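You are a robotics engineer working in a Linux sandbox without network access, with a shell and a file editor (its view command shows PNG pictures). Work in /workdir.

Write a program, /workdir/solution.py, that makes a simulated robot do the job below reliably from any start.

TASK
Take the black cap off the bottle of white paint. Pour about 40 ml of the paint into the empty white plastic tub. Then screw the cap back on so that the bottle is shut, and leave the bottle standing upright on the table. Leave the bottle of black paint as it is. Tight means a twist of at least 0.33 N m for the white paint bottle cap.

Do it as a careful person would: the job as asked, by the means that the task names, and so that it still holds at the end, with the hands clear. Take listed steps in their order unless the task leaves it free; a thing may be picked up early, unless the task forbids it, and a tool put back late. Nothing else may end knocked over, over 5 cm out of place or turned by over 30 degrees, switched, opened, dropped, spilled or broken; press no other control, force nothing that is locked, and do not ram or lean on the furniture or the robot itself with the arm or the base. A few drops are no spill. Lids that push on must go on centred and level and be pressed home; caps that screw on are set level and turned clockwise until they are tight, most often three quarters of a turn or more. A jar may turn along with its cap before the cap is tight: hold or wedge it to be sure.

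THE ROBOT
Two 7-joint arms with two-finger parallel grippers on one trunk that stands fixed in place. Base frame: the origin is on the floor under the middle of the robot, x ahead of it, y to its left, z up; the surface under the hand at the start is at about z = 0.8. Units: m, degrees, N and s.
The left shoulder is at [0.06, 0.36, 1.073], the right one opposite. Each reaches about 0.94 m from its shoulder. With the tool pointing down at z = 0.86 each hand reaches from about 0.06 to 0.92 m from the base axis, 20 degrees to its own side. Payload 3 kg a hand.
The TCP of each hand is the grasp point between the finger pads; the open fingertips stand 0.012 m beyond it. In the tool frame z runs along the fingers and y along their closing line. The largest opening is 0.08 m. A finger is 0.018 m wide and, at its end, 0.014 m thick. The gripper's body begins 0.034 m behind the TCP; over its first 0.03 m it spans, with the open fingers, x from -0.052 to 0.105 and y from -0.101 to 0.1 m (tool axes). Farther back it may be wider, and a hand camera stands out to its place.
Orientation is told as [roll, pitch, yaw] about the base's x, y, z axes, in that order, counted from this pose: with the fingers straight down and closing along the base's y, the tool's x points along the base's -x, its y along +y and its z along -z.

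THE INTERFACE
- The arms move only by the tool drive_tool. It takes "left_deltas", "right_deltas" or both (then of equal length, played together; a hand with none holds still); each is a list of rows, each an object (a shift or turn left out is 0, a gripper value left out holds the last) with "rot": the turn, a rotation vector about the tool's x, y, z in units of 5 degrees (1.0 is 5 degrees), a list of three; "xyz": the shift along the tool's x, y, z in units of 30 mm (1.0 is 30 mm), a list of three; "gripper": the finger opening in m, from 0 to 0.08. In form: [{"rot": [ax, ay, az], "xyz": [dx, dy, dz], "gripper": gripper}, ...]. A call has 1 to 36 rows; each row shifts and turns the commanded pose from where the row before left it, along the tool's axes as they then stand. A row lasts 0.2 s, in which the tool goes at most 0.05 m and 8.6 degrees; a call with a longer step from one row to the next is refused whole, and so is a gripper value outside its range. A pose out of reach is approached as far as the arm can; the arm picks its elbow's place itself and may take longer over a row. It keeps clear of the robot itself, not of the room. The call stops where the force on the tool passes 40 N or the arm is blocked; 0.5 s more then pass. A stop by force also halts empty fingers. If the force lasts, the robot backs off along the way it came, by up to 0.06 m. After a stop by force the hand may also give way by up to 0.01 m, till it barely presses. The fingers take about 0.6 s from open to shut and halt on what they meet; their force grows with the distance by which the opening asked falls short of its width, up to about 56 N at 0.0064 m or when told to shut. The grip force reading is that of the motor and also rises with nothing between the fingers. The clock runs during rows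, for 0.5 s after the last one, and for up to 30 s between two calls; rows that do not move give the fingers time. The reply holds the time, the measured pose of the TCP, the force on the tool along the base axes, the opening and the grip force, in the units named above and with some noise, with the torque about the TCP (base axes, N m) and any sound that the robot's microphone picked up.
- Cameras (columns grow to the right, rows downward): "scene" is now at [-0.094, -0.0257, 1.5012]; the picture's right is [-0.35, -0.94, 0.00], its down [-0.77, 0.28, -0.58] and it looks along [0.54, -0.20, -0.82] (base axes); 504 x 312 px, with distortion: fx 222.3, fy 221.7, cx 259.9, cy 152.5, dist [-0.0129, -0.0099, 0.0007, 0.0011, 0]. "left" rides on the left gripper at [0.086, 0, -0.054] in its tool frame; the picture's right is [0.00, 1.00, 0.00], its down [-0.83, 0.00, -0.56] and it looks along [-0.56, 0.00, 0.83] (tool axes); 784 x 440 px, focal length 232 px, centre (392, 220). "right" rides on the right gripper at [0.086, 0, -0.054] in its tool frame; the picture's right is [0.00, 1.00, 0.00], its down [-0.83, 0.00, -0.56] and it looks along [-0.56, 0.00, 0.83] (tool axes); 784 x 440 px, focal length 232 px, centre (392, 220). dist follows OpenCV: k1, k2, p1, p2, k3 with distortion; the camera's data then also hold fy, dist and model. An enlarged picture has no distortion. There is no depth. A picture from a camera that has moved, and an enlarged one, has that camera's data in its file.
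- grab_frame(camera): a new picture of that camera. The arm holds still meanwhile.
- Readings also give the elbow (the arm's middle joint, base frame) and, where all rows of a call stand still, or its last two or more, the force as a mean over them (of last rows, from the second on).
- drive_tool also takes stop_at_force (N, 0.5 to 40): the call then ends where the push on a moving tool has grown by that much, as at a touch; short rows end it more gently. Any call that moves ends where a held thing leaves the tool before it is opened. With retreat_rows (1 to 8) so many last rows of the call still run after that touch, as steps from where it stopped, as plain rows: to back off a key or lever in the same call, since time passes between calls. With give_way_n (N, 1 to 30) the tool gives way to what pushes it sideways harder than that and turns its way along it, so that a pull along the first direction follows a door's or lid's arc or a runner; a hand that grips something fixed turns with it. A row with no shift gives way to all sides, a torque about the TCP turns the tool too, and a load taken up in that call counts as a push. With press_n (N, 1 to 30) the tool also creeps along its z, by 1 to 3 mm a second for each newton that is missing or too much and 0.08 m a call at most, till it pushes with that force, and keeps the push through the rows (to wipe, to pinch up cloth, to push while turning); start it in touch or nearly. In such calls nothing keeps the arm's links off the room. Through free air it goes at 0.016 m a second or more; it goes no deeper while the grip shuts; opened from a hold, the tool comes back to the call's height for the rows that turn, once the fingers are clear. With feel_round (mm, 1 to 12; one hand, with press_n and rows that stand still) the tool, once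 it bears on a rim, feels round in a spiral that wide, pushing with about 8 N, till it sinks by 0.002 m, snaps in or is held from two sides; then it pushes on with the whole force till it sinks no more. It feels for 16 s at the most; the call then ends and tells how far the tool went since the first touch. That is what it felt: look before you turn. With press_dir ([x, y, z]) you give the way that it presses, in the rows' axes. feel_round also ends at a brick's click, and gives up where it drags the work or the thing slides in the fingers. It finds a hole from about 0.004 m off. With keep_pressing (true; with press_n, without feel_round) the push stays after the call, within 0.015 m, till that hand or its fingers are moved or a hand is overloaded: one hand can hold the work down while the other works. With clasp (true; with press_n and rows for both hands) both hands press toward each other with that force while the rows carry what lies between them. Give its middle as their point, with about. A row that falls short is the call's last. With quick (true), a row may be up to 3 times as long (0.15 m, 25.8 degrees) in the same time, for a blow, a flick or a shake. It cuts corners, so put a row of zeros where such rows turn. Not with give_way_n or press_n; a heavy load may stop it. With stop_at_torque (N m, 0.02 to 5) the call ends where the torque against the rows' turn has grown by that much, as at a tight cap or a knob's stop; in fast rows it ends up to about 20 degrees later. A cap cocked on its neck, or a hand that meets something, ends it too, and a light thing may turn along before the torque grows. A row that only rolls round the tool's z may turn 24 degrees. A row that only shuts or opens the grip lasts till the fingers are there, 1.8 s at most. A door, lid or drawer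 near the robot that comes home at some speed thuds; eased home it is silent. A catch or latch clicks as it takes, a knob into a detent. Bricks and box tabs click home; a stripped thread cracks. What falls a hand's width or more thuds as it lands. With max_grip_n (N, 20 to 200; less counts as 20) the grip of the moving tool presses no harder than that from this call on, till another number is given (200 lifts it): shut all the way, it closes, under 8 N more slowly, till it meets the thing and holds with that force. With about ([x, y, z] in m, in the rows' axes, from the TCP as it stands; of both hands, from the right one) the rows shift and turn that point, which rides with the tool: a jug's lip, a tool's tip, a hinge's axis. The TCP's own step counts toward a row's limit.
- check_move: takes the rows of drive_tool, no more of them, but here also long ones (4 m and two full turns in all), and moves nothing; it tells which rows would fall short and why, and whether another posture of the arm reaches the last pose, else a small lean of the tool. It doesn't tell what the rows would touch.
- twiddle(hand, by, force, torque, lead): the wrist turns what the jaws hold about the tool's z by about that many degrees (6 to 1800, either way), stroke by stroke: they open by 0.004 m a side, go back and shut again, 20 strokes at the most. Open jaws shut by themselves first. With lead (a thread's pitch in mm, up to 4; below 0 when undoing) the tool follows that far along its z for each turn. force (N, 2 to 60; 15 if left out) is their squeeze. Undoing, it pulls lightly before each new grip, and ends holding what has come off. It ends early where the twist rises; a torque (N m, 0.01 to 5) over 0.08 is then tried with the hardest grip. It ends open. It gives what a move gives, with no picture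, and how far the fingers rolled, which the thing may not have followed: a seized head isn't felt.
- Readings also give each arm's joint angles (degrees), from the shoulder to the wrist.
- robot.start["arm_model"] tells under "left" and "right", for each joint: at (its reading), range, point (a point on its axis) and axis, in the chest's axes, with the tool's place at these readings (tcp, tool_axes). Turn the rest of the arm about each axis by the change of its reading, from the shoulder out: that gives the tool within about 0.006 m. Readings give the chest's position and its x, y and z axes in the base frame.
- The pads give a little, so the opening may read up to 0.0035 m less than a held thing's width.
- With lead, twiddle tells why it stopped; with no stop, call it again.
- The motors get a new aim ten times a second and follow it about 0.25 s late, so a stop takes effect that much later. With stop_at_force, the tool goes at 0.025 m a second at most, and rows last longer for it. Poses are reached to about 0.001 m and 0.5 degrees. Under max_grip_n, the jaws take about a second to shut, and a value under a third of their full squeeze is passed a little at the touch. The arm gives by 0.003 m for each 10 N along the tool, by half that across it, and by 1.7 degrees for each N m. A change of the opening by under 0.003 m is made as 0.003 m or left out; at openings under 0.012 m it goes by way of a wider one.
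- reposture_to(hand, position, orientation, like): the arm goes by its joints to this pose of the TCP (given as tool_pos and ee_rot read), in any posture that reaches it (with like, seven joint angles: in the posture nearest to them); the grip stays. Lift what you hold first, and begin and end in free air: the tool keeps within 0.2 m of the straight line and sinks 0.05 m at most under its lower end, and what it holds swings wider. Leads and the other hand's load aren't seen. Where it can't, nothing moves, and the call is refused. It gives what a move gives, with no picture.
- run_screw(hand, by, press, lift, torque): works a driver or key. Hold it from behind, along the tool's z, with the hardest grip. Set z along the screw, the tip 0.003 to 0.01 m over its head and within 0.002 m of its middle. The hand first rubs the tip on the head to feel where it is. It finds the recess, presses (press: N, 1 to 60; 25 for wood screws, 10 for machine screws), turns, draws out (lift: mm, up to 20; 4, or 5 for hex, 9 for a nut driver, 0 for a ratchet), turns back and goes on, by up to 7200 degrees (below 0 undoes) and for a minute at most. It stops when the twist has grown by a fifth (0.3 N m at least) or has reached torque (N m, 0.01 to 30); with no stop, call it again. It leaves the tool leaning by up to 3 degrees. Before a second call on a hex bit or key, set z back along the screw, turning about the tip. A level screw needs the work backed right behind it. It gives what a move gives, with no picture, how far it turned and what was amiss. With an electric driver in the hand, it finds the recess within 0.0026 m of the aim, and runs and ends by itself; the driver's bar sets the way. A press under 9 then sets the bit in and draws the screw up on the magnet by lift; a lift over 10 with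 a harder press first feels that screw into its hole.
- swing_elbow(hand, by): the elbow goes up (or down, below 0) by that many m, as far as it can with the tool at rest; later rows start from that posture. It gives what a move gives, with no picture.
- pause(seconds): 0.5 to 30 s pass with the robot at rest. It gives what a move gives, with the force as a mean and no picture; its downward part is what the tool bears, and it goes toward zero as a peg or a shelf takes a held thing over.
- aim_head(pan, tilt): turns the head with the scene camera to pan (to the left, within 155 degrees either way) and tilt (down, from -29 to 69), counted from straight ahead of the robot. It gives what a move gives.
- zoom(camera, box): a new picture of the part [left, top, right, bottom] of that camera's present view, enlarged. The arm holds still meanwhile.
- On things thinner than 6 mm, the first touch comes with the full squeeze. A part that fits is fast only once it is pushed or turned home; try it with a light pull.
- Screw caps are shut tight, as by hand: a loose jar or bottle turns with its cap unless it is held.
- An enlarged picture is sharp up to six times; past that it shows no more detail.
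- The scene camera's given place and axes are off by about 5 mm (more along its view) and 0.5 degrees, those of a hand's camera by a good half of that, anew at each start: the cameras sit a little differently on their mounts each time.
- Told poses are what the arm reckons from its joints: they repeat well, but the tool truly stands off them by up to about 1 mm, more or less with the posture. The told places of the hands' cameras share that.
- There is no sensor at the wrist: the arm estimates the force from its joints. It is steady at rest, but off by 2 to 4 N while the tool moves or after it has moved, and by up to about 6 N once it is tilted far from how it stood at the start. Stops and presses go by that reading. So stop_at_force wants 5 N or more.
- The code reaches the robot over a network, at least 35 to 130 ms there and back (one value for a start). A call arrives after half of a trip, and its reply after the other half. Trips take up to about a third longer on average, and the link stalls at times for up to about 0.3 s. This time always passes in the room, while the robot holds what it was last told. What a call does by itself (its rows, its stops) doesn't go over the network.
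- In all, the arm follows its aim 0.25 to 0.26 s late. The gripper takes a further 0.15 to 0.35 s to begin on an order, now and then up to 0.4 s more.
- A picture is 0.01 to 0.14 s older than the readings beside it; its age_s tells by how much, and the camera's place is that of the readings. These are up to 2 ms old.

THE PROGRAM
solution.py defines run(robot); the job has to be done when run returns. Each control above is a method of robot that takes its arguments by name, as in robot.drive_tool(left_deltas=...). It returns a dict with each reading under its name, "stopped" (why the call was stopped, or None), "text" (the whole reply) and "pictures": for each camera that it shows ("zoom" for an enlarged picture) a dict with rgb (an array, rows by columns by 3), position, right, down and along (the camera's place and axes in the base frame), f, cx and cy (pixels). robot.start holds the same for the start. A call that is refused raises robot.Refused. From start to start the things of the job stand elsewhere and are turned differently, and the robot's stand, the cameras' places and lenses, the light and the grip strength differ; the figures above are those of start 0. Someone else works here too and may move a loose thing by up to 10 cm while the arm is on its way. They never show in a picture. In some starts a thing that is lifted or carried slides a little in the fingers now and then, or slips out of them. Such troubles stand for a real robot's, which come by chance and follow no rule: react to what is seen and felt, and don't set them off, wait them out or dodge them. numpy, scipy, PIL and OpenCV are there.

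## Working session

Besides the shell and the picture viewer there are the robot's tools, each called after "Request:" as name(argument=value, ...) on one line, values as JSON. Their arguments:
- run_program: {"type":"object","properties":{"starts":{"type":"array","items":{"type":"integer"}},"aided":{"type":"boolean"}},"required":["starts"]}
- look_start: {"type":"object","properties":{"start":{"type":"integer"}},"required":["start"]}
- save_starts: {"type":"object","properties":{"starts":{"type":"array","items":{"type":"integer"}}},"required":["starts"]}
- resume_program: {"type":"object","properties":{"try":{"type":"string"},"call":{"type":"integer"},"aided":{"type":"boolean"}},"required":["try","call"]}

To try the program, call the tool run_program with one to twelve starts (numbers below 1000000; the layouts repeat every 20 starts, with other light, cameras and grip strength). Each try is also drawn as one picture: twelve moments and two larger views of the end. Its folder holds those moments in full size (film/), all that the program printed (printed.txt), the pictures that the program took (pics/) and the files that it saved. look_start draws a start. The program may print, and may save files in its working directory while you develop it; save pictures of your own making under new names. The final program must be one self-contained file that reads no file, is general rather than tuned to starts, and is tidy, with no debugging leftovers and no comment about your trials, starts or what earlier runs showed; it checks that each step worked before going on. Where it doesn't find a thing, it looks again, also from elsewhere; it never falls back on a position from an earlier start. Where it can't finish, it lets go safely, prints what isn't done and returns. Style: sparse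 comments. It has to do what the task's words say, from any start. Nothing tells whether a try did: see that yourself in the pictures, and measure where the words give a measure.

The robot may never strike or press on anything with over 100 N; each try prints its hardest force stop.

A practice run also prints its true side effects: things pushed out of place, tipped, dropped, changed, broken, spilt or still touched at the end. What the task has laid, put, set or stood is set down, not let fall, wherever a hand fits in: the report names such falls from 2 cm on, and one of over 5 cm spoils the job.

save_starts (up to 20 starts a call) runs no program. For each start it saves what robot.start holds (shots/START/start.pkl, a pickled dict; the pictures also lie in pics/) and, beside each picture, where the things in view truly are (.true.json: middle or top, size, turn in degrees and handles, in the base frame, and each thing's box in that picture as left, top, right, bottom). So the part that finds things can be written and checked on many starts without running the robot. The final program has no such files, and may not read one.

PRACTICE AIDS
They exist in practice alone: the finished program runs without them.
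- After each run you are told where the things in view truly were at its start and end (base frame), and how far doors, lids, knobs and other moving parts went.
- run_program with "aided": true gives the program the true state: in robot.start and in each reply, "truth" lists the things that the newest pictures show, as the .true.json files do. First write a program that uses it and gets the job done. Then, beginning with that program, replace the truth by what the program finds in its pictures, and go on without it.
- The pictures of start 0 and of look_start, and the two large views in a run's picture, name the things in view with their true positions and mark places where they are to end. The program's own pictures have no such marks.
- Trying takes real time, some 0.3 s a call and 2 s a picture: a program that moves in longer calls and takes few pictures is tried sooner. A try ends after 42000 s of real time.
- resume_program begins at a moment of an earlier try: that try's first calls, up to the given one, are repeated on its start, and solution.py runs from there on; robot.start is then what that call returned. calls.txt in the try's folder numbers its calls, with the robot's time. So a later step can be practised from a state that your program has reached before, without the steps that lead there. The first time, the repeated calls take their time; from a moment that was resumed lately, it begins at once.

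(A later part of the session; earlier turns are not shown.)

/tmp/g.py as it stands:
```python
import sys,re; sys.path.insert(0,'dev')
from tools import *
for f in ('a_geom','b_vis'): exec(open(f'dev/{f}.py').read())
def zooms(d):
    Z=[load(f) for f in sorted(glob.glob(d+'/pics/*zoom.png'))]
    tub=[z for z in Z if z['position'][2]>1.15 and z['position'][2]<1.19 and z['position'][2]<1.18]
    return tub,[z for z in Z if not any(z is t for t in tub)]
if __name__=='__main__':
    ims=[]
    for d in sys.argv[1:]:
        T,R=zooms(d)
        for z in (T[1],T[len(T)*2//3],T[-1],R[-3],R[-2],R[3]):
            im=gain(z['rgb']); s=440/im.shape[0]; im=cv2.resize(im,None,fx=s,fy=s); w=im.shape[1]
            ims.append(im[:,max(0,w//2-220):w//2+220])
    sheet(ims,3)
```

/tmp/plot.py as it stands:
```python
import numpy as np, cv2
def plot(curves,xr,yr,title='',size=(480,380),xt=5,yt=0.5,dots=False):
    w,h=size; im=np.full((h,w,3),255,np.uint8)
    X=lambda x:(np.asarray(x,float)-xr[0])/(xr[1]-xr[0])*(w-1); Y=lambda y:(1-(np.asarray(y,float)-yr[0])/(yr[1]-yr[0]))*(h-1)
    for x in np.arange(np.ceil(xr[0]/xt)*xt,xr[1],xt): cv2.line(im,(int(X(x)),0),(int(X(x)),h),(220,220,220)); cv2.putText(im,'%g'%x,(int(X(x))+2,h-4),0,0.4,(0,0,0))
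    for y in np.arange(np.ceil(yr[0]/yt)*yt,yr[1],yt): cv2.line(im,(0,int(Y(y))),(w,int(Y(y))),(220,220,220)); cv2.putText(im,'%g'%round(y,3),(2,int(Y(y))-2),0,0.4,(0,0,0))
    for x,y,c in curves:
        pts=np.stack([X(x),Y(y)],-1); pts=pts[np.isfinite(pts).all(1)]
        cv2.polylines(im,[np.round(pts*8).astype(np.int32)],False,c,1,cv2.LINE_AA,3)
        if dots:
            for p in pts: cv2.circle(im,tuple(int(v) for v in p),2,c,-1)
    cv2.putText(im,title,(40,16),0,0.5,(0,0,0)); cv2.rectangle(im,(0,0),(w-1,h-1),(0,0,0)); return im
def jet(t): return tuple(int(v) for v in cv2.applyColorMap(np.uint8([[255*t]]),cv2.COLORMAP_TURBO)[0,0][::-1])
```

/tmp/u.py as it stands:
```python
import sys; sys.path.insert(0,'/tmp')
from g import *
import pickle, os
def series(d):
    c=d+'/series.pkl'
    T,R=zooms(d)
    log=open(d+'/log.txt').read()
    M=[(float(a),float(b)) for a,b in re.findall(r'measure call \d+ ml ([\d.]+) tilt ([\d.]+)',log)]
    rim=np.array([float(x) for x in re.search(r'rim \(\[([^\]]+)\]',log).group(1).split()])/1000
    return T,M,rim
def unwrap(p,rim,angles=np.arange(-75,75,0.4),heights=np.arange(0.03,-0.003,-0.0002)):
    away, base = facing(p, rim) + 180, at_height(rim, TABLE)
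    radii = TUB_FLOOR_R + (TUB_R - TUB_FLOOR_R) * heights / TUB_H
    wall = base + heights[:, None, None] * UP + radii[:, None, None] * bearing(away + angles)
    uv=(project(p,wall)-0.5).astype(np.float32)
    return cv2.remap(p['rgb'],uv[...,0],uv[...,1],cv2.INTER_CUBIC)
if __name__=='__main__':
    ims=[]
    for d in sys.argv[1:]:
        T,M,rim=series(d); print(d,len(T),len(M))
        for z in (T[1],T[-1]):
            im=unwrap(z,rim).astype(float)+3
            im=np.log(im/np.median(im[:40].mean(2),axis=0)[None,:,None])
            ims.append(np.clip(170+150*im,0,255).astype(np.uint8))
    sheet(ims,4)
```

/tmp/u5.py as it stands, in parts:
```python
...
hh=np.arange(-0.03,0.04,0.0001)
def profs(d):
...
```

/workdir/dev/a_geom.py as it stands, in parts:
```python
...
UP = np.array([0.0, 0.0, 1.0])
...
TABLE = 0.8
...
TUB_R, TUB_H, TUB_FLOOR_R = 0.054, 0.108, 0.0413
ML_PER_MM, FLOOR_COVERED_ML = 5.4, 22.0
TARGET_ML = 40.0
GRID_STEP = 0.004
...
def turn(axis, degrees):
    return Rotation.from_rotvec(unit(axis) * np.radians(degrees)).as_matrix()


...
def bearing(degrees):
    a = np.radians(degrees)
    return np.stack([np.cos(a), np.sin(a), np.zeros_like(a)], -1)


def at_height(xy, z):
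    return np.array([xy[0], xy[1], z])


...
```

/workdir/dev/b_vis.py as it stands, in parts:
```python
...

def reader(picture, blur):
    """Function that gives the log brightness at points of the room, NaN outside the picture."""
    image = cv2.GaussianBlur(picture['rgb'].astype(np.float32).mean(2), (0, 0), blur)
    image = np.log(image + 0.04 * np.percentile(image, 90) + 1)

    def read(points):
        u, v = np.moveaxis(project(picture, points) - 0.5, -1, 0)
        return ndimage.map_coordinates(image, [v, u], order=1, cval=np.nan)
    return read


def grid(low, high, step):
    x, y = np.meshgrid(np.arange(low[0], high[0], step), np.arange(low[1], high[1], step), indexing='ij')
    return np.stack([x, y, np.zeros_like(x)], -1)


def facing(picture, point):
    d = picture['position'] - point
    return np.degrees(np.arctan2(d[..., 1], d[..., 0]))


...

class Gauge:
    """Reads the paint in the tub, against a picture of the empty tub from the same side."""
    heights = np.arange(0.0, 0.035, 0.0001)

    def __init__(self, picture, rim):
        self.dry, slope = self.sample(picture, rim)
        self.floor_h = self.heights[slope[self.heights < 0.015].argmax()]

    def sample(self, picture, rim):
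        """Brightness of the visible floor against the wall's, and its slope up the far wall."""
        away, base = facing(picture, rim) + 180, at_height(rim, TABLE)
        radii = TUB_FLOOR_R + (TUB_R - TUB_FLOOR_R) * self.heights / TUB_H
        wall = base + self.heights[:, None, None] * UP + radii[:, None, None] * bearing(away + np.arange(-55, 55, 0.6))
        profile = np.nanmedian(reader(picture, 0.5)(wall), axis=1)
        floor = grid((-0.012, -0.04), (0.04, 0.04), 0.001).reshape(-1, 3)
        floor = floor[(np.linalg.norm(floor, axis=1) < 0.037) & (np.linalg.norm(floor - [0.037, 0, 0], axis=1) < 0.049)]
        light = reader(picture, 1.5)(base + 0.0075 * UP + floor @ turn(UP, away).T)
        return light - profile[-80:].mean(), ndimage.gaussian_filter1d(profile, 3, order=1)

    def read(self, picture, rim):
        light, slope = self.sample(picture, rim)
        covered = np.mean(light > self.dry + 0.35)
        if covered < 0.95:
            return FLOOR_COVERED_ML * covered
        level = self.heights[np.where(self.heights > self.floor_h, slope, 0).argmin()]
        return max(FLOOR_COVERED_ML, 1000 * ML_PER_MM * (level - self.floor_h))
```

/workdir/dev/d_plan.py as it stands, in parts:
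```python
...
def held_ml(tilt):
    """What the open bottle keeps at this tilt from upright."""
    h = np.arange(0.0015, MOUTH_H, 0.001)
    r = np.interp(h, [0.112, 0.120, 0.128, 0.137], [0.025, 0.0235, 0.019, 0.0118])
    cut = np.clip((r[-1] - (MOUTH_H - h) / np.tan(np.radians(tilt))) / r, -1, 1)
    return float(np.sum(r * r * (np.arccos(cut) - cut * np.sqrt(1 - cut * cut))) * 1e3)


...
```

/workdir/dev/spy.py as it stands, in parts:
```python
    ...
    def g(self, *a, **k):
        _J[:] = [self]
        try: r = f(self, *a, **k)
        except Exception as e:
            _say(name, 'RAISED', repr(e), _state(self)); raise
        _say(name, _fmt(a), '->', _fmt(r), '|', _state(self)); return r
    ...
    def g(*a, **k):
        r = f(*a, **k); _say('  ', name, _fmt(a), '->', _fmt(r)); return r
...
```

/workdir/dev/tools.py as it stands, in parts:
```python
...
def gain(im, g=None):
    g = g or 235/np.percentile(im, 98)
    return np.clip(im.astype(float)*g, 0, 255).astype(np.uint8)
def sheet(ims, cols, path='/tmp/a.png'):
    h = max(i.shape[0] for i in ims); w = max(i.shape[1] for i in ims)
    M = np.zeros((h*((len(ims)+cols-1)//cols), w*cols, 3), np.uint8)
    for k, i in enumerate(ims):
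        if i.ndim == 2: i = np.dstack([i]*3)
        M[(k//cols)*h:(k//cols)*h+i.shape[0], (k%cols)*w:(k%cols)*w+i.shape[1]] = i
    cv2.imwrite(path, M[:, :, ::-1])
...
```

View /tmp/a.png

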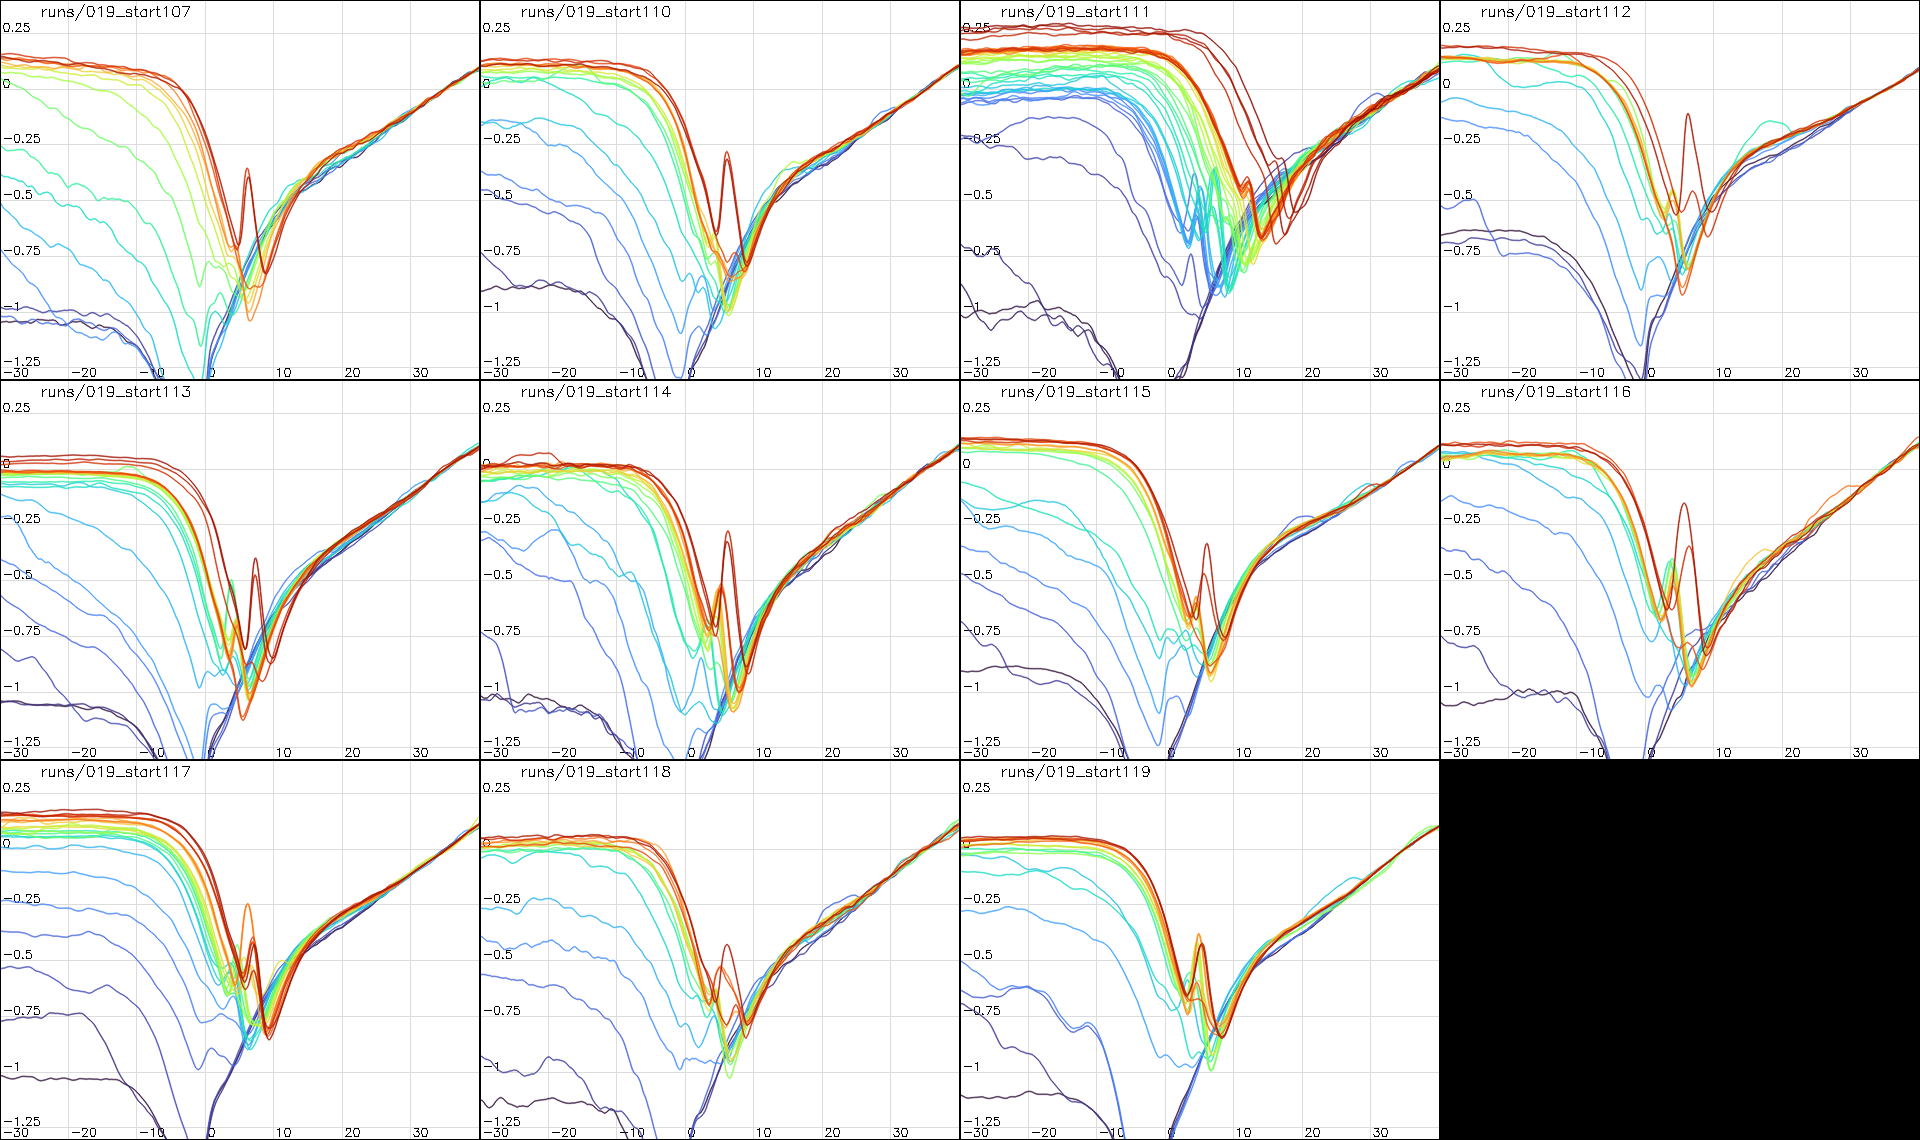

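```bash
cd /workdir; cat > /tmp/u6.py <<'E'
import sys; sys.path.insert(0,'/tmp')
from u5 import *
def cross(p,drop):
    plateau=np.median(p[(hh>-0.025)&(hh<-0.013)])
    k=np.argmax((p<plateau-drop)&(hh>-0.013))
    return hh[k]*1000
ims=[]; ALL=[]
for n,d in enumerate(sys.argv[1:]):
    P,M,n0=profs(d)
    sel=abs(A)<60
    E=ndimage.gaussian_filter1d(np.log(P[max(0,n0-8):n0].mean(0)[:,sel]+3).mean(1),3)
    P=ndimage.gaussian_filter1d(np.log(P[:,:,sel]+3).mean(2),3,axis=1)
    print(d[-3:],'empty',[round(cross(E,x),1) for x in (.1,.2,.3)])
    tm=np.maximum.accumulate([m[1] for m in M]); mod=np.array([held_ml(t) for t in tm]); ml=np.array([m[0] for m in M])
    k0=np.argmax(ml>=21)
    x=np.array([[cross(p,dr) for dr in (.15,.25,.35)] for p in P[k0:]])
    print('   ',' '.join('%.1f'%v for v in x[:,1]))
    ref=np.interp(10,ml[:k0+1],mod[:k0+1])+10
    ALL.append((ref-mod[k0:],x[:,1],jet(n/10)))
    ims.append(plot([(ref-mod[k0:],x[:,j],c) for j,c in enumerate([(255,0,0),(0,150,0),(0,0,255)])],(0,70),(-6,8),d,xt=10,yt=1,dots=True))
ims.append(plot(ALL,(0,120),(-4,14),'all',xt=10,yt=1,dots=True))
sheet(ims,4)
E
python3 /tmp/u6.py runs/019_*
```

```text
107 empty [np.float64(-10.1), np.float64(-7.7), np.float64(-6.3)]
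    -7.5 -3.7 -3.0 -2.3 -1.9 -1.4 -1.0 -0.8
110 empty [np.float64(-11.6), np.float64(-9.0), np.float64(-7.2)]
    -3.4 -3.1 -2.5 -2.4 -2.2 -1.5 -1.5 -1.6 -1.5 -0.8 -0.6 -0.8
111 empty [np.float64(-11.9), np.float64(-9.0), np.float64(-7.1)]
    -1.9 -1.4 -1.4 -1.2 -1.2 -1.0 -0.2 0.3 1.0 1.3 2.0 2.6 2.9 4.2 4.1 3.7 4.6 4.3 4.7 5.6 6.0 5.3 5.9 5.9 6.2 5.8 5.9 5.9 5.8 5.7 6.1 5.9 6.0 5.8 8.7 9.9 9.8 11.3
112 empty [np.float64(-11.5), np.float64(-8.7), np.float64(-6.9)]
    -2.8 -1.4 -2.3 -2.3 -2.4 -2.1 -2.4 -2.4 -0.2 -1.1
113 empty [np.float64(-10.5), np.float64(-8.0), np.float64(-6.4)]
    -5.5 -3.0 -3.0 -2.8 -2.3 -2.1 -2.0 -2.2 -1.9 -1.8 -1.9 -1.8 -1.9 -1.8 -2.0 -0.1 0.7 0.5
114 empty [np.float64(-11.7), np.float64(-8.8), np.float64(-7.1)]
    -6.2 -5.9 -3.0 -2.4 -2.1 -1.9 -1.9 -1.7 -2.0 -1.2 -1.1 -0.9 -1.1 -0.5 -0.2
115 empty [np.float64(-11.2), np.float64(-8.6), np.float64(-6.9)]
    -4.9 -3.1 -2.8 -2.8 -2.1 -2.3 -2.2 -1.8 -1.9 -1.6 -1.6
116 empty [np.float64(-9.2), np.float64(-7.0), np.float64(-5.4)]
    -4.1 -4.0 -3.1 -2.9 -2.7 -2.7 -2.8 -2.7 -2.7 -1.5 -1.5 -1.6
117 empty [np.float64(-9.2), np.float64(-6.8), np.float64(-5.2)]
    -2.8 -2.8 -2.0 -2.2 -1.3 -1.8 -1.4 -1.8 -1.3 -0.8 -0.6 -0.7 -0.7 0.1 0.2 0.1 0.6 0.6
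118 empty [np.float64(-9.2), np.float64(-7.1), np.float64(-5.5)]
    -2.9 -2.5 -1.7 -2.1 -2.1 -2.0 -0.7 -1.1 -1.1 -0.7 -0.8
119 empty [np.float64(-9.5), np.float64(-7.4), np.float64(-5.9)]
    -2.6 -2.3 -1.9 -2.0 -2.0 -1.8 -1.9 -1.9 -1.6 -1.3 -1.2 -1.4
```

View /tmp/a.png

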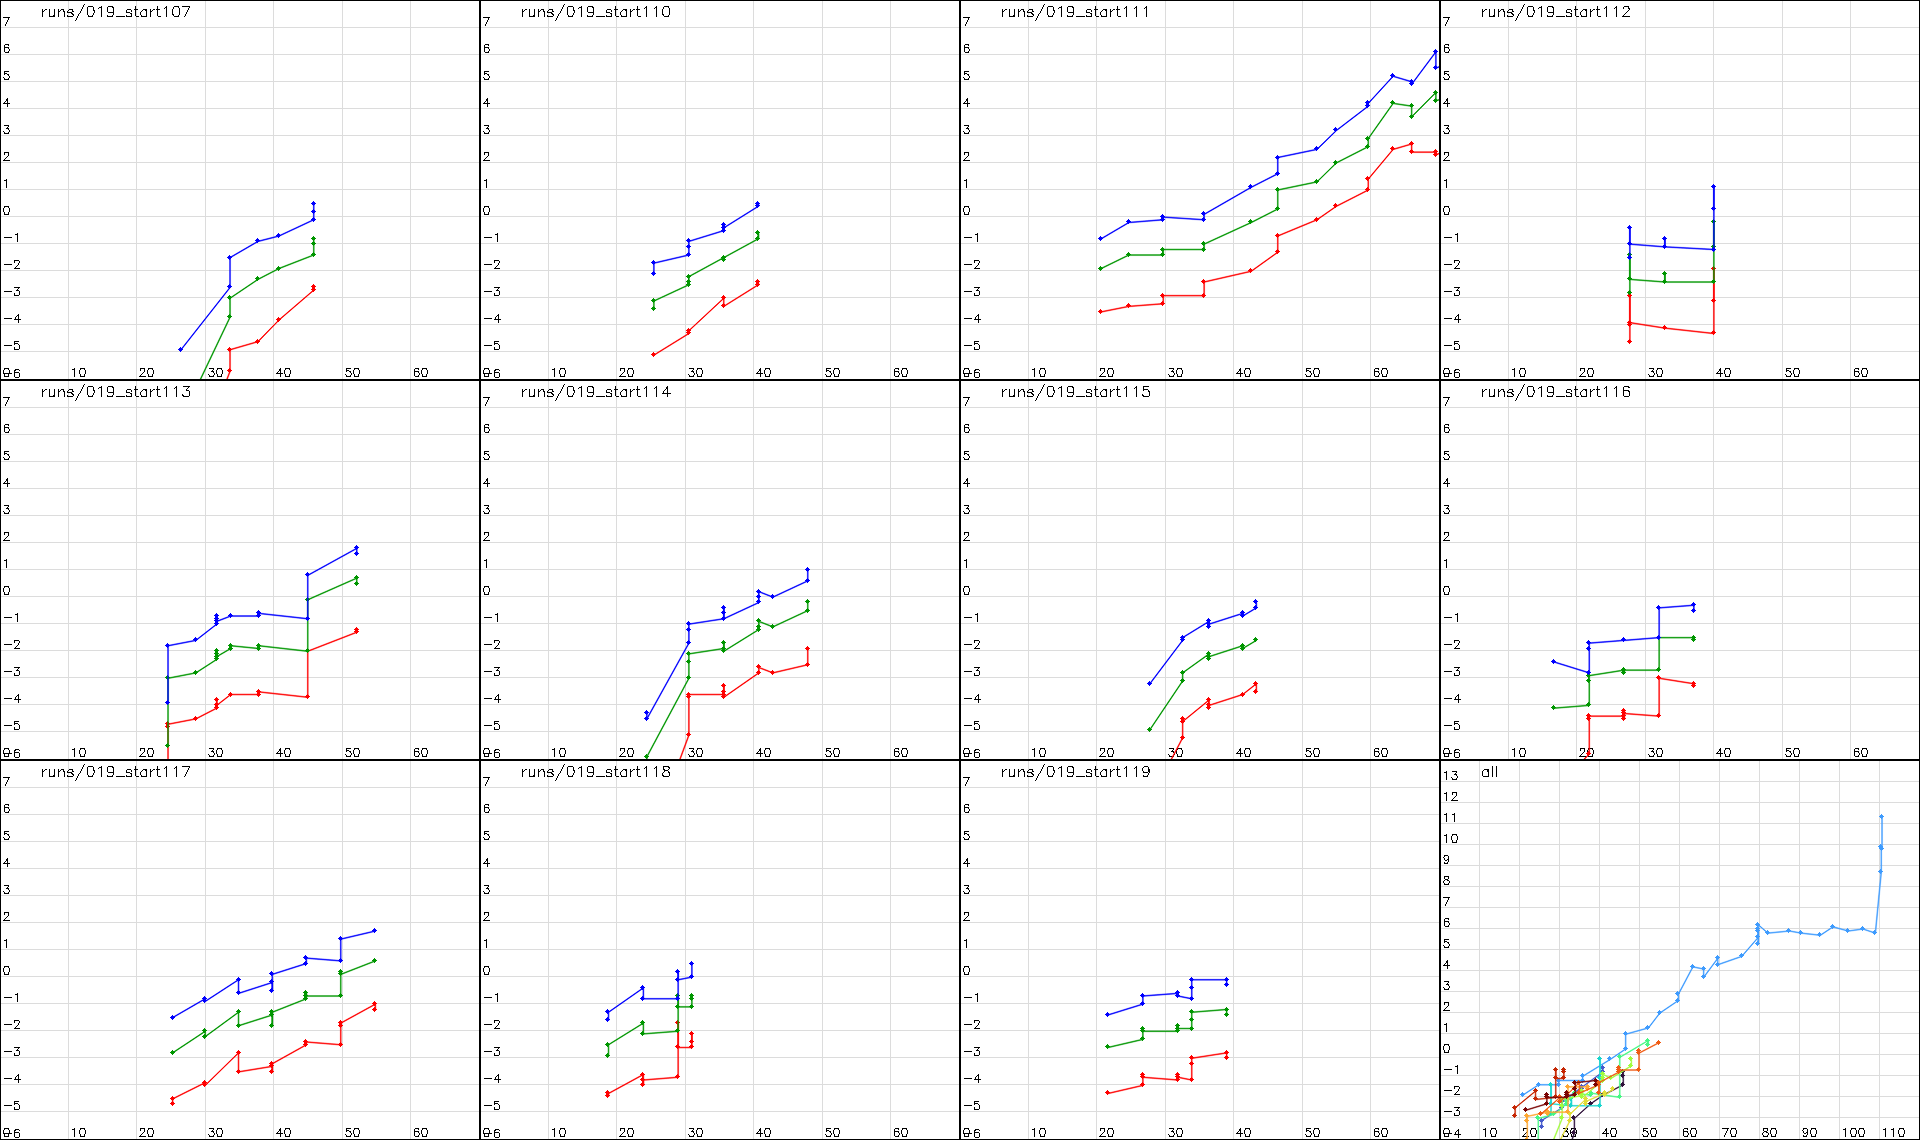

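```bash
cd /workdir; cp -r dev /tmp/dev_019; python3 - <<'E'
s=open('dev/b_vis.py').read()
i=s.index('class Gauge:')
s=s[:i]+'''class Gauge:
    """Reads the paint in the tub against pictures of the empty tub from the same side.

    Till the floor is covered, the size of the puddle counts. From then on it is how far
    the shade that the wall lays on the paint has risen over the floor's edge.
    """
    heights = np.arange(-0.018, 0.04, 0.0001)
    angles = np.arange(-80, 80, 0.7)

    def __init__(self, pictures, rim):
        empty = dict(pictures[0], rgb=np.mean([picture['rgb'] for picture in pictures], axis=0))
        self.dry = self.floor_light(empty, rim)
        edge = ndimage.gaussian_filter(self.unrolled(empty, rim, 0.0, 0.0), 3, order=(1, 0))
        a, rows = np.radians(self.angles), np.flatnonzero((self.heights > -0.001) & (self.heights < 0.011))
        bends = [np.round(c * (1 - np.cos(a)) + s * np.sin(a)).astype(int)
                 for c in range(-30, 70, 4) for s in range(-50, 51, 2)]
        fits = np.array([np.take_along_axis(edge, rows[:, None] + bend, 0).mean(1) for bend in bends])
        bend, row = np.unravel_index(fits.argmax(), fits.shape)
        self.floor_h = self.heights[rows[row] + bends[bend]]

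    def unrolled(self, picture, rim, base, inset):
        """Brightness by height and angle, on the far wall or that much inside it."""
        h = (base + self.heights[:, None])[..., None]
        radii = TUB_FLOOR_R + (TUB_R - TUB_FLOOR_R) * h / TUB_H - inset
        spokes = bearing(facing(picture, rim) + 180 + self.angles)
        return np.nan_to_num(reader(picture, 0.5, 0.0)(at_height(rim, TABLE) + h * UP + radii * spokes))

    def floor_light(self, picture, rim):
        floor = grid((-0.012, -0.04), (0.04, 0.04), 0.001).reshape(-1, 3)
        floor = floor[(np.linalg.norm(floor, axis=1) < 0.037) & (np.linalg.norm(floor - [0.037, 0, 0], axis=1) < 0.049)]
        floor = at_height(rim, TABLE + 0.0075) + floor @ turn(UP, facing(picture, rim) + 180).T
        return reader(picture, 1.5)(floor) - self.unrolled(picture, rim, 0.0, 0.0)[-100:].mean()

    def depth(self, picture, rim):
        light = self.unrolled(picture, rim, self.floor_h, SHADE_WIDTH)[:, np.abs(self.angles) < 60]
        depths = []
        for sector in np.array_split(light, 5, axis=1):
            profile = ndimage.gaussian_filter1d(sector.mean(1), 8)
            shaded = profile < np.median(profile[self.heights < -0.006]) - SHADE_DARKNESS
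            depths.append(self.heights[np.argmax(shaded & (self.heights > -0.006))])
        self.dbg = depths
        return np.sort(depths)[1:4].mean()

    def read(self, picture, rim):
        covered = np.mean(self.floor_light(picture, rim) > self.dry + 0.35)
        self.cov = covered
        return max(FLOOR_COVERED_ML * covered, 1000 * ML_PER_MM * self.depth(picture, rim) if covered > 0.85 else 0.0)

'''
s=s.replace('def reader(picture, blur):','def reader(picture, blur, haze=0.04):').replace("np.log(image + 0.04 * np.percentile(image, 90) + 1)","np.log(image + haze * np.percentile(image, 90) + 1)")
open('dev/b_vis.py','w').write(s)
s=open('dev/a_geom.py').read()
s=s.replace("ML_PER_MM, FLOOR_COVERED_ML = 5.4, 22.0\n","ML_PER_MM, FLOOR_COVERED_ML = 5.45, 27.0\nSHADE_WIDTH, SHADE_DARKNESS = 0.0045, 0.27\n")
open('dev/a_geom.py','w').write(s)
E
cat > /tmp/u7.py <<'E'
import sys,time; sys.path.insert(0,'/tmp')
from u import *
exec(open('dev/d_plan.py').read())
for d in sys.argv[1:]:
    T,M,rim=series(d)
    n0=max(i for i,m in enumerate(M) if m[0]<0.3)
    t=time.time(); g=Gauge(T[:4],rim); t1=time.time()-t
    g1=Gauge(T[:1],rim); g8=Gauge(T[:n0],rim)
    sel=abs(g.angles)<60
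    print(d[-3:],'floor %.2f %.2f %.2f'%(g1.floor_h[sel].mean()*1e3,g.floor_h[sel].mean()*1e3,g8.floor_h[sel].mean()*1e3),'t %.2f'%t1, 'pos',np.round(T[0]['position']-rim,3), 'dry max %.1f'%max(g.read(z,rim) for z in T[:n0]))
    out=[]
    for z,m in list(zip(T[1:],M))[n0:]:
        t=time.time(); v=g.read(z,rim); t1=time.time()-t
        out.append('%.0f%s'%(v,'' if g.cov>0.85 else '*'))
    print('    ',' '.join(out),' | last sectors',np.round(np.array(g.dbg)*1e3,1),'t %.2f'%t1)
E
python3 /tmp/u7.py runs/019_*
```

```text
107 floor 4.47 4.47 0.25 t 0.34 pos [-0.116  0.093  0.263] dry max 0.9
     1* 4* 4* 11* 15* 19* 22* 25 27 27 27 27 30 34 35 37  | last sectors [10.6  7.1  5.5  6.2  6.8] t 0.07
110 floor 4.61 4.06 3.17 t 0.38 pos [-0.101  0.116  0.263] dry max 0.0
     0* 5* 11* 15* 20* 23* 25 27 29 32 32 33 37 37 37 37 41 43 43  | last sectors [8.2 7.3 6.1 7.9 8.2] t 0.08
111 floor 4.25 7.34 7.85 t 0.35 pos [-0.082  0.122  0.261] dry max 0.0
     0* 3* 4* 20* 23* 25 26 26 26 26 26 26 26 29 33 35 39 40 42 48 48 50 52 49 50 53 60 56 59 62 61 60 61 61 60 59 61 60 60 60 73 81 78 88  | last sectors [19.6 16.8 15.1 15.5 16.3] t 0.07
112 floor 4.22 4.28 0.92 t 0.34 pos [-0.108  0.102  0.262] dry max 0.0
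     0* 2* 4* 17* 21* 25 26 27 33 30 29 29 31 29 29 41 36  | last sectors [9.3 6.5 4.8 6.2 7.1] t 0.07
113 floor 3.64 2.87 3.03 t 0.34 pos [-0.09   0.115  0.264] dry max 0.0
     0* 4* 9* 15* 19* 21* 25 27 27 29 29 33 34 35 33 34 35 34 34 34 34 33 45 48 48  | last sectors [15.9 11.6  6.9  7.3  7.3] t 0.06
114 floor 4.34 4.74 5.10 t 0.35 pos [-0.11   0.109  0.262] dry max 0.0
     0* 3* 9* 18* 21* 24 24 26 26 27 27 27 27 27 27 27 27 27 27 27 28 31  | last sectors [16.1  9.2  4.4  3.1  3.4] t 0.07
115 floor 5.24 6.18 6.24 t 0.35 pos [-0.105  0.102  0.262] dry max 0.0
     0* 8* 14* 18* 22* 23 24 26 27 27 27 29 27 28 30 29 31 31  | last sectors [7.5 5.1 4.2 5.3 6.5] t 0.07
116 floor 5.69 1.75 1.26 t 0.36 pos [-0.095  0.112  0.262] dry max 0.0
     0* 6* 15* 23* 41 53 47 49 50 49 51 50 50 51 57 56 55  | last sectors [13.7 11.7  8.6  9.3  9.5] t 0.07
117 floor 6.33 1.38 1.38 t 0.35 pos [-0.099  0.108  0.262] dry max 0.0
     0* 3* 6* 13* 19* 53 53 55 52 57 54 60 56 61 57 60 62 63 63 62 67 67 67 72 71  | last sectors [19.6 16.  11.3 11.9  9.6] t 0.07
118 floor 5.21 7.44 7.44 t 0.35 pos [-0.098  0.113  0.263] dry max 0.0
     0* 3* 8* 17* 22* 25 26 27 27 27 27 27 27 27 27 29 27  | last sectors [7.9 4.8 3.1 4.7 5.6] t 0.07
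119 floor 4.21 5.37 5.44 t 0.37 pos [-0.087  0.122  0.263] dry max 0.0
     0* 4* 10* 10* 21* 25 24 27 27 27 27 27 27 27 27 27 27 27 27  | last sectors [10.3  6.9  2.9  3.7  4.3] t 0.07
```

```bash
cd /workdir; python3 - <<'E'
s=open('dev/b_vis.py').read()
s=s.replace("""        empty = dict(pictures[0], rgb=np.mean([picture['rgb'] for picture in pictures], axis=0))
        self.dry = self.floor_light(empty, rim)
        edge = ndimage.gaussian_filter(self.unrolled(empty, rim, 0.0, 0.0), 3, order=(1, 0))
""","""        self.dry = np.mean([self.floor_light(picture, rim) for picture in pictures], axis=0)
        wall = np.mean([self.unrolled(picture, rim, 0.0, 0.0) for picture in pictures], axis=0)
        edge = ndimage.gaussian_filter(wall, 3, order=(1, 0))
""")
open('dev/b_vis.py','w').write(s)
E
python3 /tmp/u7.py runs/019_*
```

```text
107 floor 4.47 4.37 4.37 t 0.54 pos [-0.116  0.093  0.263] dry max 0.0
     0* 2* 3* 11* 15* 19* 22* 25 27 27 27 28 30 35 35 37  | last sectors [10.7  7.1  5.6  6.3  6.9] t 0.08
110 floor 4.61 4.51 4.51 t 0.52 pos [-0.101  0.116  0.263] dry max 0.0
     0* 5* 11* 15* 20* 23* 25 27 27 27 27 28 32 32 32 32 36 38 38  | last sectors [9.5 7.6 5.5 6.6 6.6] t 0.07
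111 floor 4.25 4.34 4.42 t 0.51 pos [-0.082  0.122  0.261] dry max 0.0
     0* 3* 4* 20* 23 31 30 34 34 35 35 37 41 43 46 48 52 57 57 64 62 64 68 62 66 72 71 69 72 73 74 71 72 72 72 71 72 72 72 71 91 94 91 101  | last sectors [26.7 21.8 17.6 16.3 16.2] t 0.07
112 floor 4.22 4.34 4.34 t 0.56 pos [-0.108  0.102  0.262] dry max 0.0
     0* 2* 4* 17* 20* 25 25 27 32 29 29 29 31 28 29 40 36  | last sectors [9.4 6.4 4.7 6.1 7.1] t 0.08
113 floor 3.64 3.74 3.84 t 0.57 pos [-0.09   0.115  0.264] dry max 0.0
     0* 5* 9* 15* 19* 21* 25 27 27 27 27 30 31 31 30 32 32 32 32 31 32 31 42 47 46  | last sectors [13.2  9.9  6.1  7.4  8. ] t 0.07
114 floor 4.34 4.21 4.14 t 0.53 pos [-0.11   0.109  0.262] dry max 0.0
     0* 3* 9* 18* 21* 24 24 26 26 27 27 28 28 28 29 28 33 33 33 32 34 37  | last sectors [11.5  8.2  5.5  5.8  6.6] t 0.06
115 floor 5.24 5.27 5.27 t 0.54 pos [-0.105  0.102  0.262] dry max 0.0
     0* 8* 14* 18* 22* 23 24 26 27 27 27 30 29 29 32 32 34 32  | last sectors [10.7  7.1  5.   5.1  5.4] t 0.07
116 floor 5.69 5.66 5.76 t 0.53 pos [-0.095  0.112  0.262] dry max 0.0
     0* 6* 14* 22* 26 31 27 27 27 27 28 27 28 28 35 35 34  | last sectors [10.3  7.5  4.8  5.2  6.1] t 0.08
117 floor 6.33 6.24 6.24 t 0.49 pos [-0.099  0.108  0.262] dry max 0.0
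     0* 3* 6* 13* 19* 24 25 27 27 31 30 35 33 33 32 34 38 38 38 38 42 43 42 45 45  | last sectors [13.   9.3  5.9  7.7  7.5] t 0.06
118 floor 5.21 5.34 5.34 t 0.52 pos [-0.098  0.113  0.263] dry max 0.0
     0* 3* 9* 17* 22* 25 26 27 32 29 29 29 36 35 34 37 36  | last sectors [12.1  8.1  5.1  5.9  5.7] t 0.06
119 floor 4.21 4.11 4.11 t 0.51 pos [-0.087  0.122  0.263] dry max 0.0
     0* 4* 10* 10* 21* 25 24 27 29 30 30 29 32 32 32 33 35 35 34  | last sectors [11.2  8.1  4.1  5.1  5.7] t 0.07
```

```bash
cd /workdir; cat > /tmp/u8.py <<'E'
import sys,time; sys.path.insert(0,'/tmp')
from u import *
from plot import *
ims=[]
for d in sys.argv[1:]:
    T,M,rim=series(d)
    g=Gauge(T[:3],rim)
    L=g.unrolled(T[-1],rim,g.floor_h,SHADE_WIDTH)
    C=[]
    for k,s in enumerate(np.array_split(L,8,axis=1)):
        p=ndimage.gaussian_filter1d(s.mean(1),4); C.append((g.heights*1000,p-p[g.heights<-0.004][-50:].mean(),jet(k/7)))
    ims.append(plot(C,(-18,30),(-1.2,0.5),d,yt=0.25))
im=cv2.resize(gain(T[-1]['rgb'])[60:440,150:630],(480,380)); ims.append(im)
sheet(ims,4)
E
python3 /tmp/u8.py runs/019_*
```

```text
(no output)
```

View /tmp/a.png

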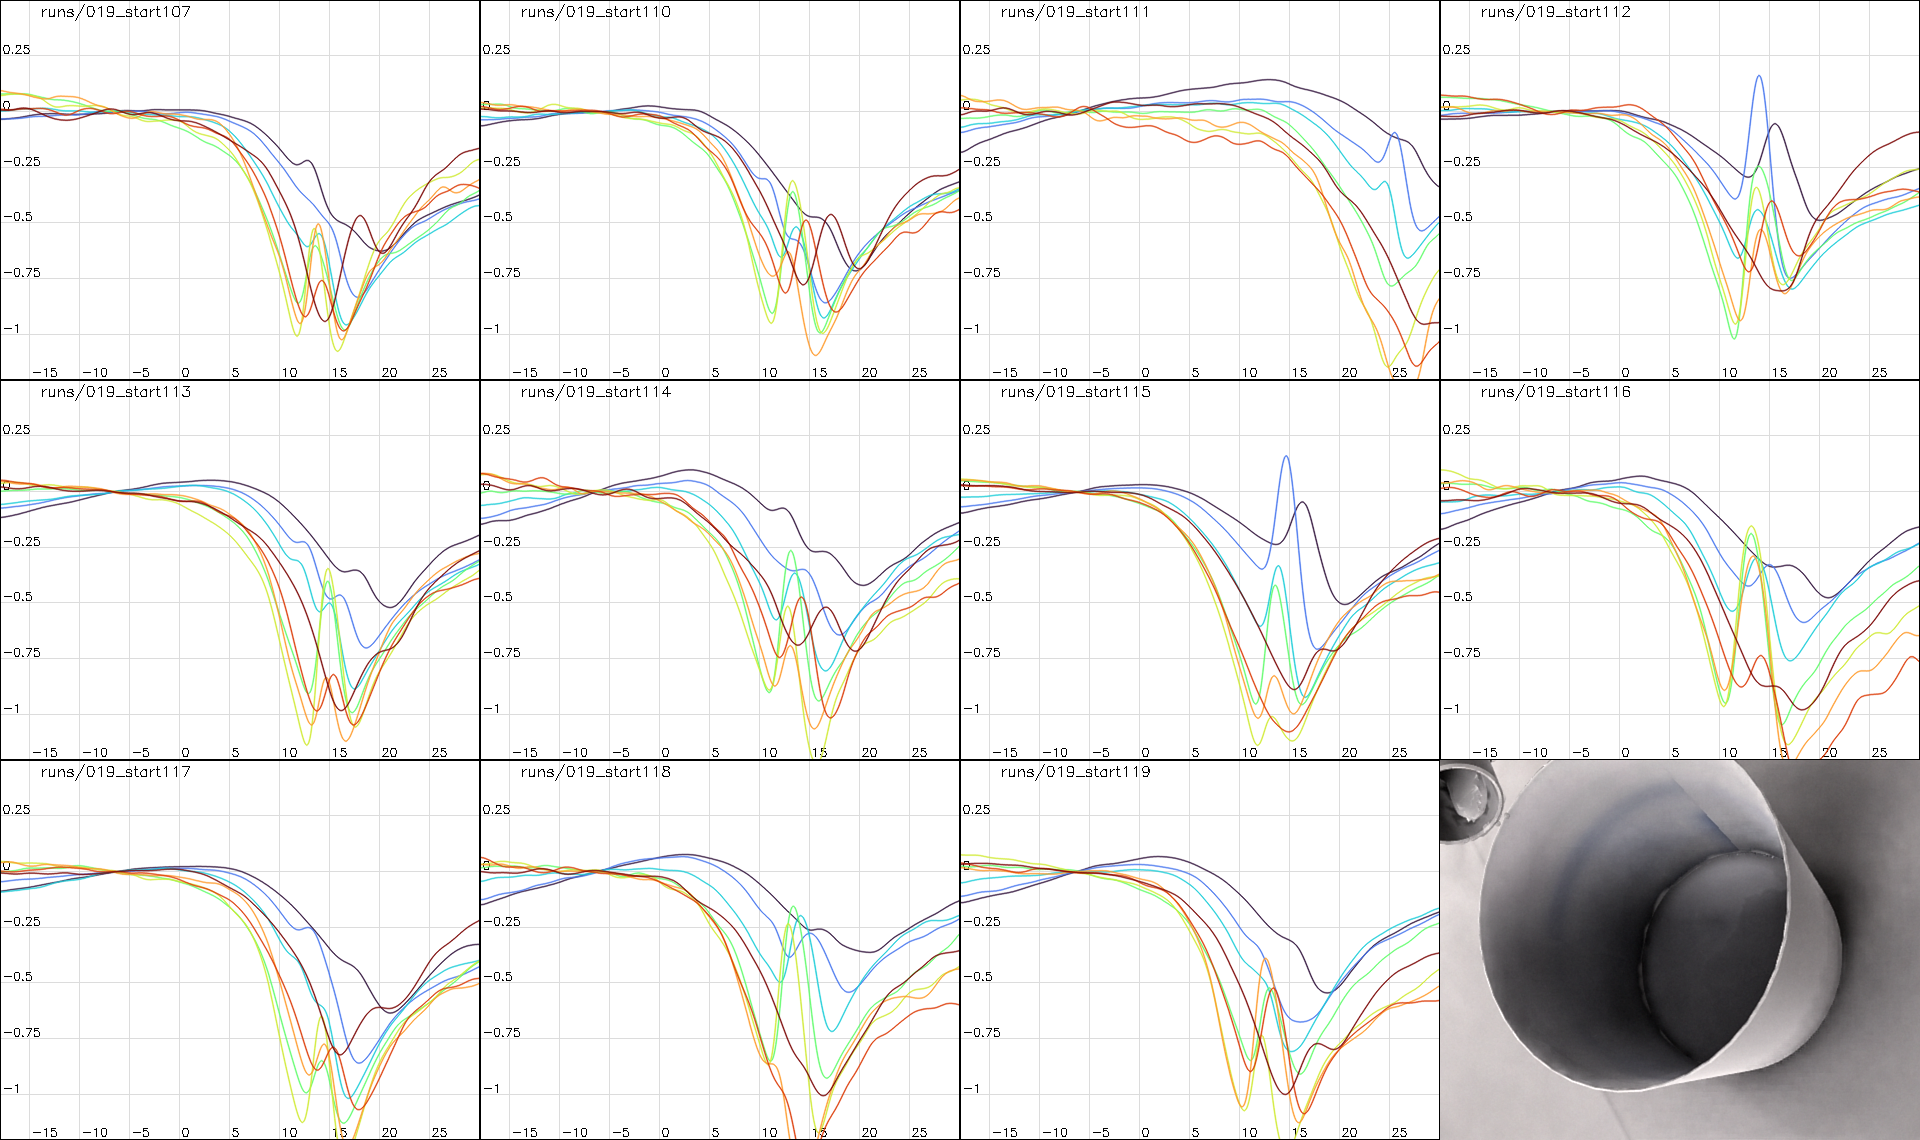

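```bash
cd /workdir; python3 - <<'E'
s=open('dev/b_vis.py').read()
i=s.index("    def depth(self"); j=s.index("    def read(self, picture, rim):")
s=s[:i]+'''    def depth(self, picture, rim):
        """Direct light weakens the shade, so the stretch of wall where it starts soonest counts."""
        light = ndimage.uniform_filter(self.unrolled(picture, rim, self.floor_h, SHADE_WIDTH), (15, 80))
        inner = self.heights < -0.004
        shaded = (light < np.median(light[inner][-80:], axis=0) - SHADE_DARKNESS) & ~inner[:, None]
        shaded[-1] = True
        self.dbg = self.angles[40:-40][shaded[:, 40:-40].argmax(0).argmin()]/1e3
        return self.heights[shaded[:, 40:-40].argmax(0).min()]

'''+s[j:]
open('dev/b_vis.py','w').write(s)
s=open('dev/a_geom.py').read()
s=s.replace("SHADE_WIDTH, SHADE_DARKNESS = 0.0045, 0.27","SHADE_WIDTH, SHADE_DARKNESS = 0.0039, 0.45")
open('dev/a_geom.py','w').write(s)
E
python3 /tmp/u7.py runs/019_* runs/017_start0 2>&1 | tail -25
```

```text
     0* 2* 3* 11* 15* 19* 22* 25 27 27 28 32 31 37 37 39  | last sectors 15.9 t 0.07
110 floor 4.61 4.51 4.51 t 0.50 pos [-0.101  0.116  0.263] dry max 0.0
     0* 5* 11* 15* 20* 23* 25 27 27 27 29 29 31 32 32 31 39 39 39  | last sectors 8.9 t 0.07
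111 floor 4.25 4.34 4.42 t 0.60 pos [-0.082  0.122  0.261] dry max 0.0
     0* 3* 4* 20* 23 25 26 33 31 32 32 32 37 40 43 46 47 52 52 59 58 57 60 62 65 65 69 68 70 70 72 71 70 69 70 70 70 71 71 70 84 91 90 97  | last sectors 28.5 t 0.07
112 floor 4.22 4.34 4.34 t 0.54 pos [-0.108  0.102  0.262] dry max 0.0
     0* 2* 4* 17* 20* 25 25 27 30 31 30 29 31 29 28 42 37  | last sectors 4.0 t 0.07
113 floor 3.64 3.74 3.84 t 0.54 pos [-0.09   0.115  0.264] dry max 0.0
     0* 5* 9* 15* 19* 21* 25 27 27 27 27 31 33 33 32 32 32 32 32 32 32 31 38 46 44  | last sectors 6.8 t 0.07
114 floor 4.34 4.21 4.14 t 0.57 pos [-0.11   0.109  0.262] dry max 0.0
     0* 3* 9* 18* 21* 24 24 26 26 27 27 27 27 29 31 28 29 31 33 32 37 38  | last sectors 4.7 t 0.07
115 floor 5.24 5.27 5.27 t 0.54 pos [-0.105  0.102  0.262] dry max 0.0
     0* 8* 14* 18* 22* 23 24 26 27 28 27 31 30 31 31 31 32 35  | last sectors 19.4 t 0.07
116 floor 5.69 5.66 5.76 t 0.53 pos [-0.095  0.112  0.262] dry max 0.0
     0* 6* 14* 22* 26 26 27 27 27 28 29 29 28 29 34 35 33  | last sectors 15.9 t 0.06
117 floor 6.33 6.24 6.24 t 0.55 pos [-0.099  0.108  0.262] dry max 0.0
     0* 3* 6* 13* 19* 23 25 26 27 31 30 32 31 33 31 36 37 37 38 37 40 41 41 42 43  | last sectors 15.9 t 0.07
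118 floor 5.21 5.34 5.34 t 0.51 pos [-0.098  0.113  0.263] dry max 0.0
     0* 3* 9* 17* 22* 25 26 27 28 29 29 30 33 32 33 34 35  | last sectors 20.1 t 0.07
119 floor 4.21 4.11 4.11 t 0.55 pos [-0.087  0.122  0.263] dry max 0.0
     0* 4* 10* 10* 21* 25 24 27 29 31 31 32 29 30 29 30 33 33 33  | last sectors 8.2 t 0.06
Traceback (most recent call last):
  File "/tmp/u7.py", line 6, in <module>
    n0=max(i for i,m in enumerate(M) if m[0]<0.3)
ValueError: max() iterable argument is empty
```

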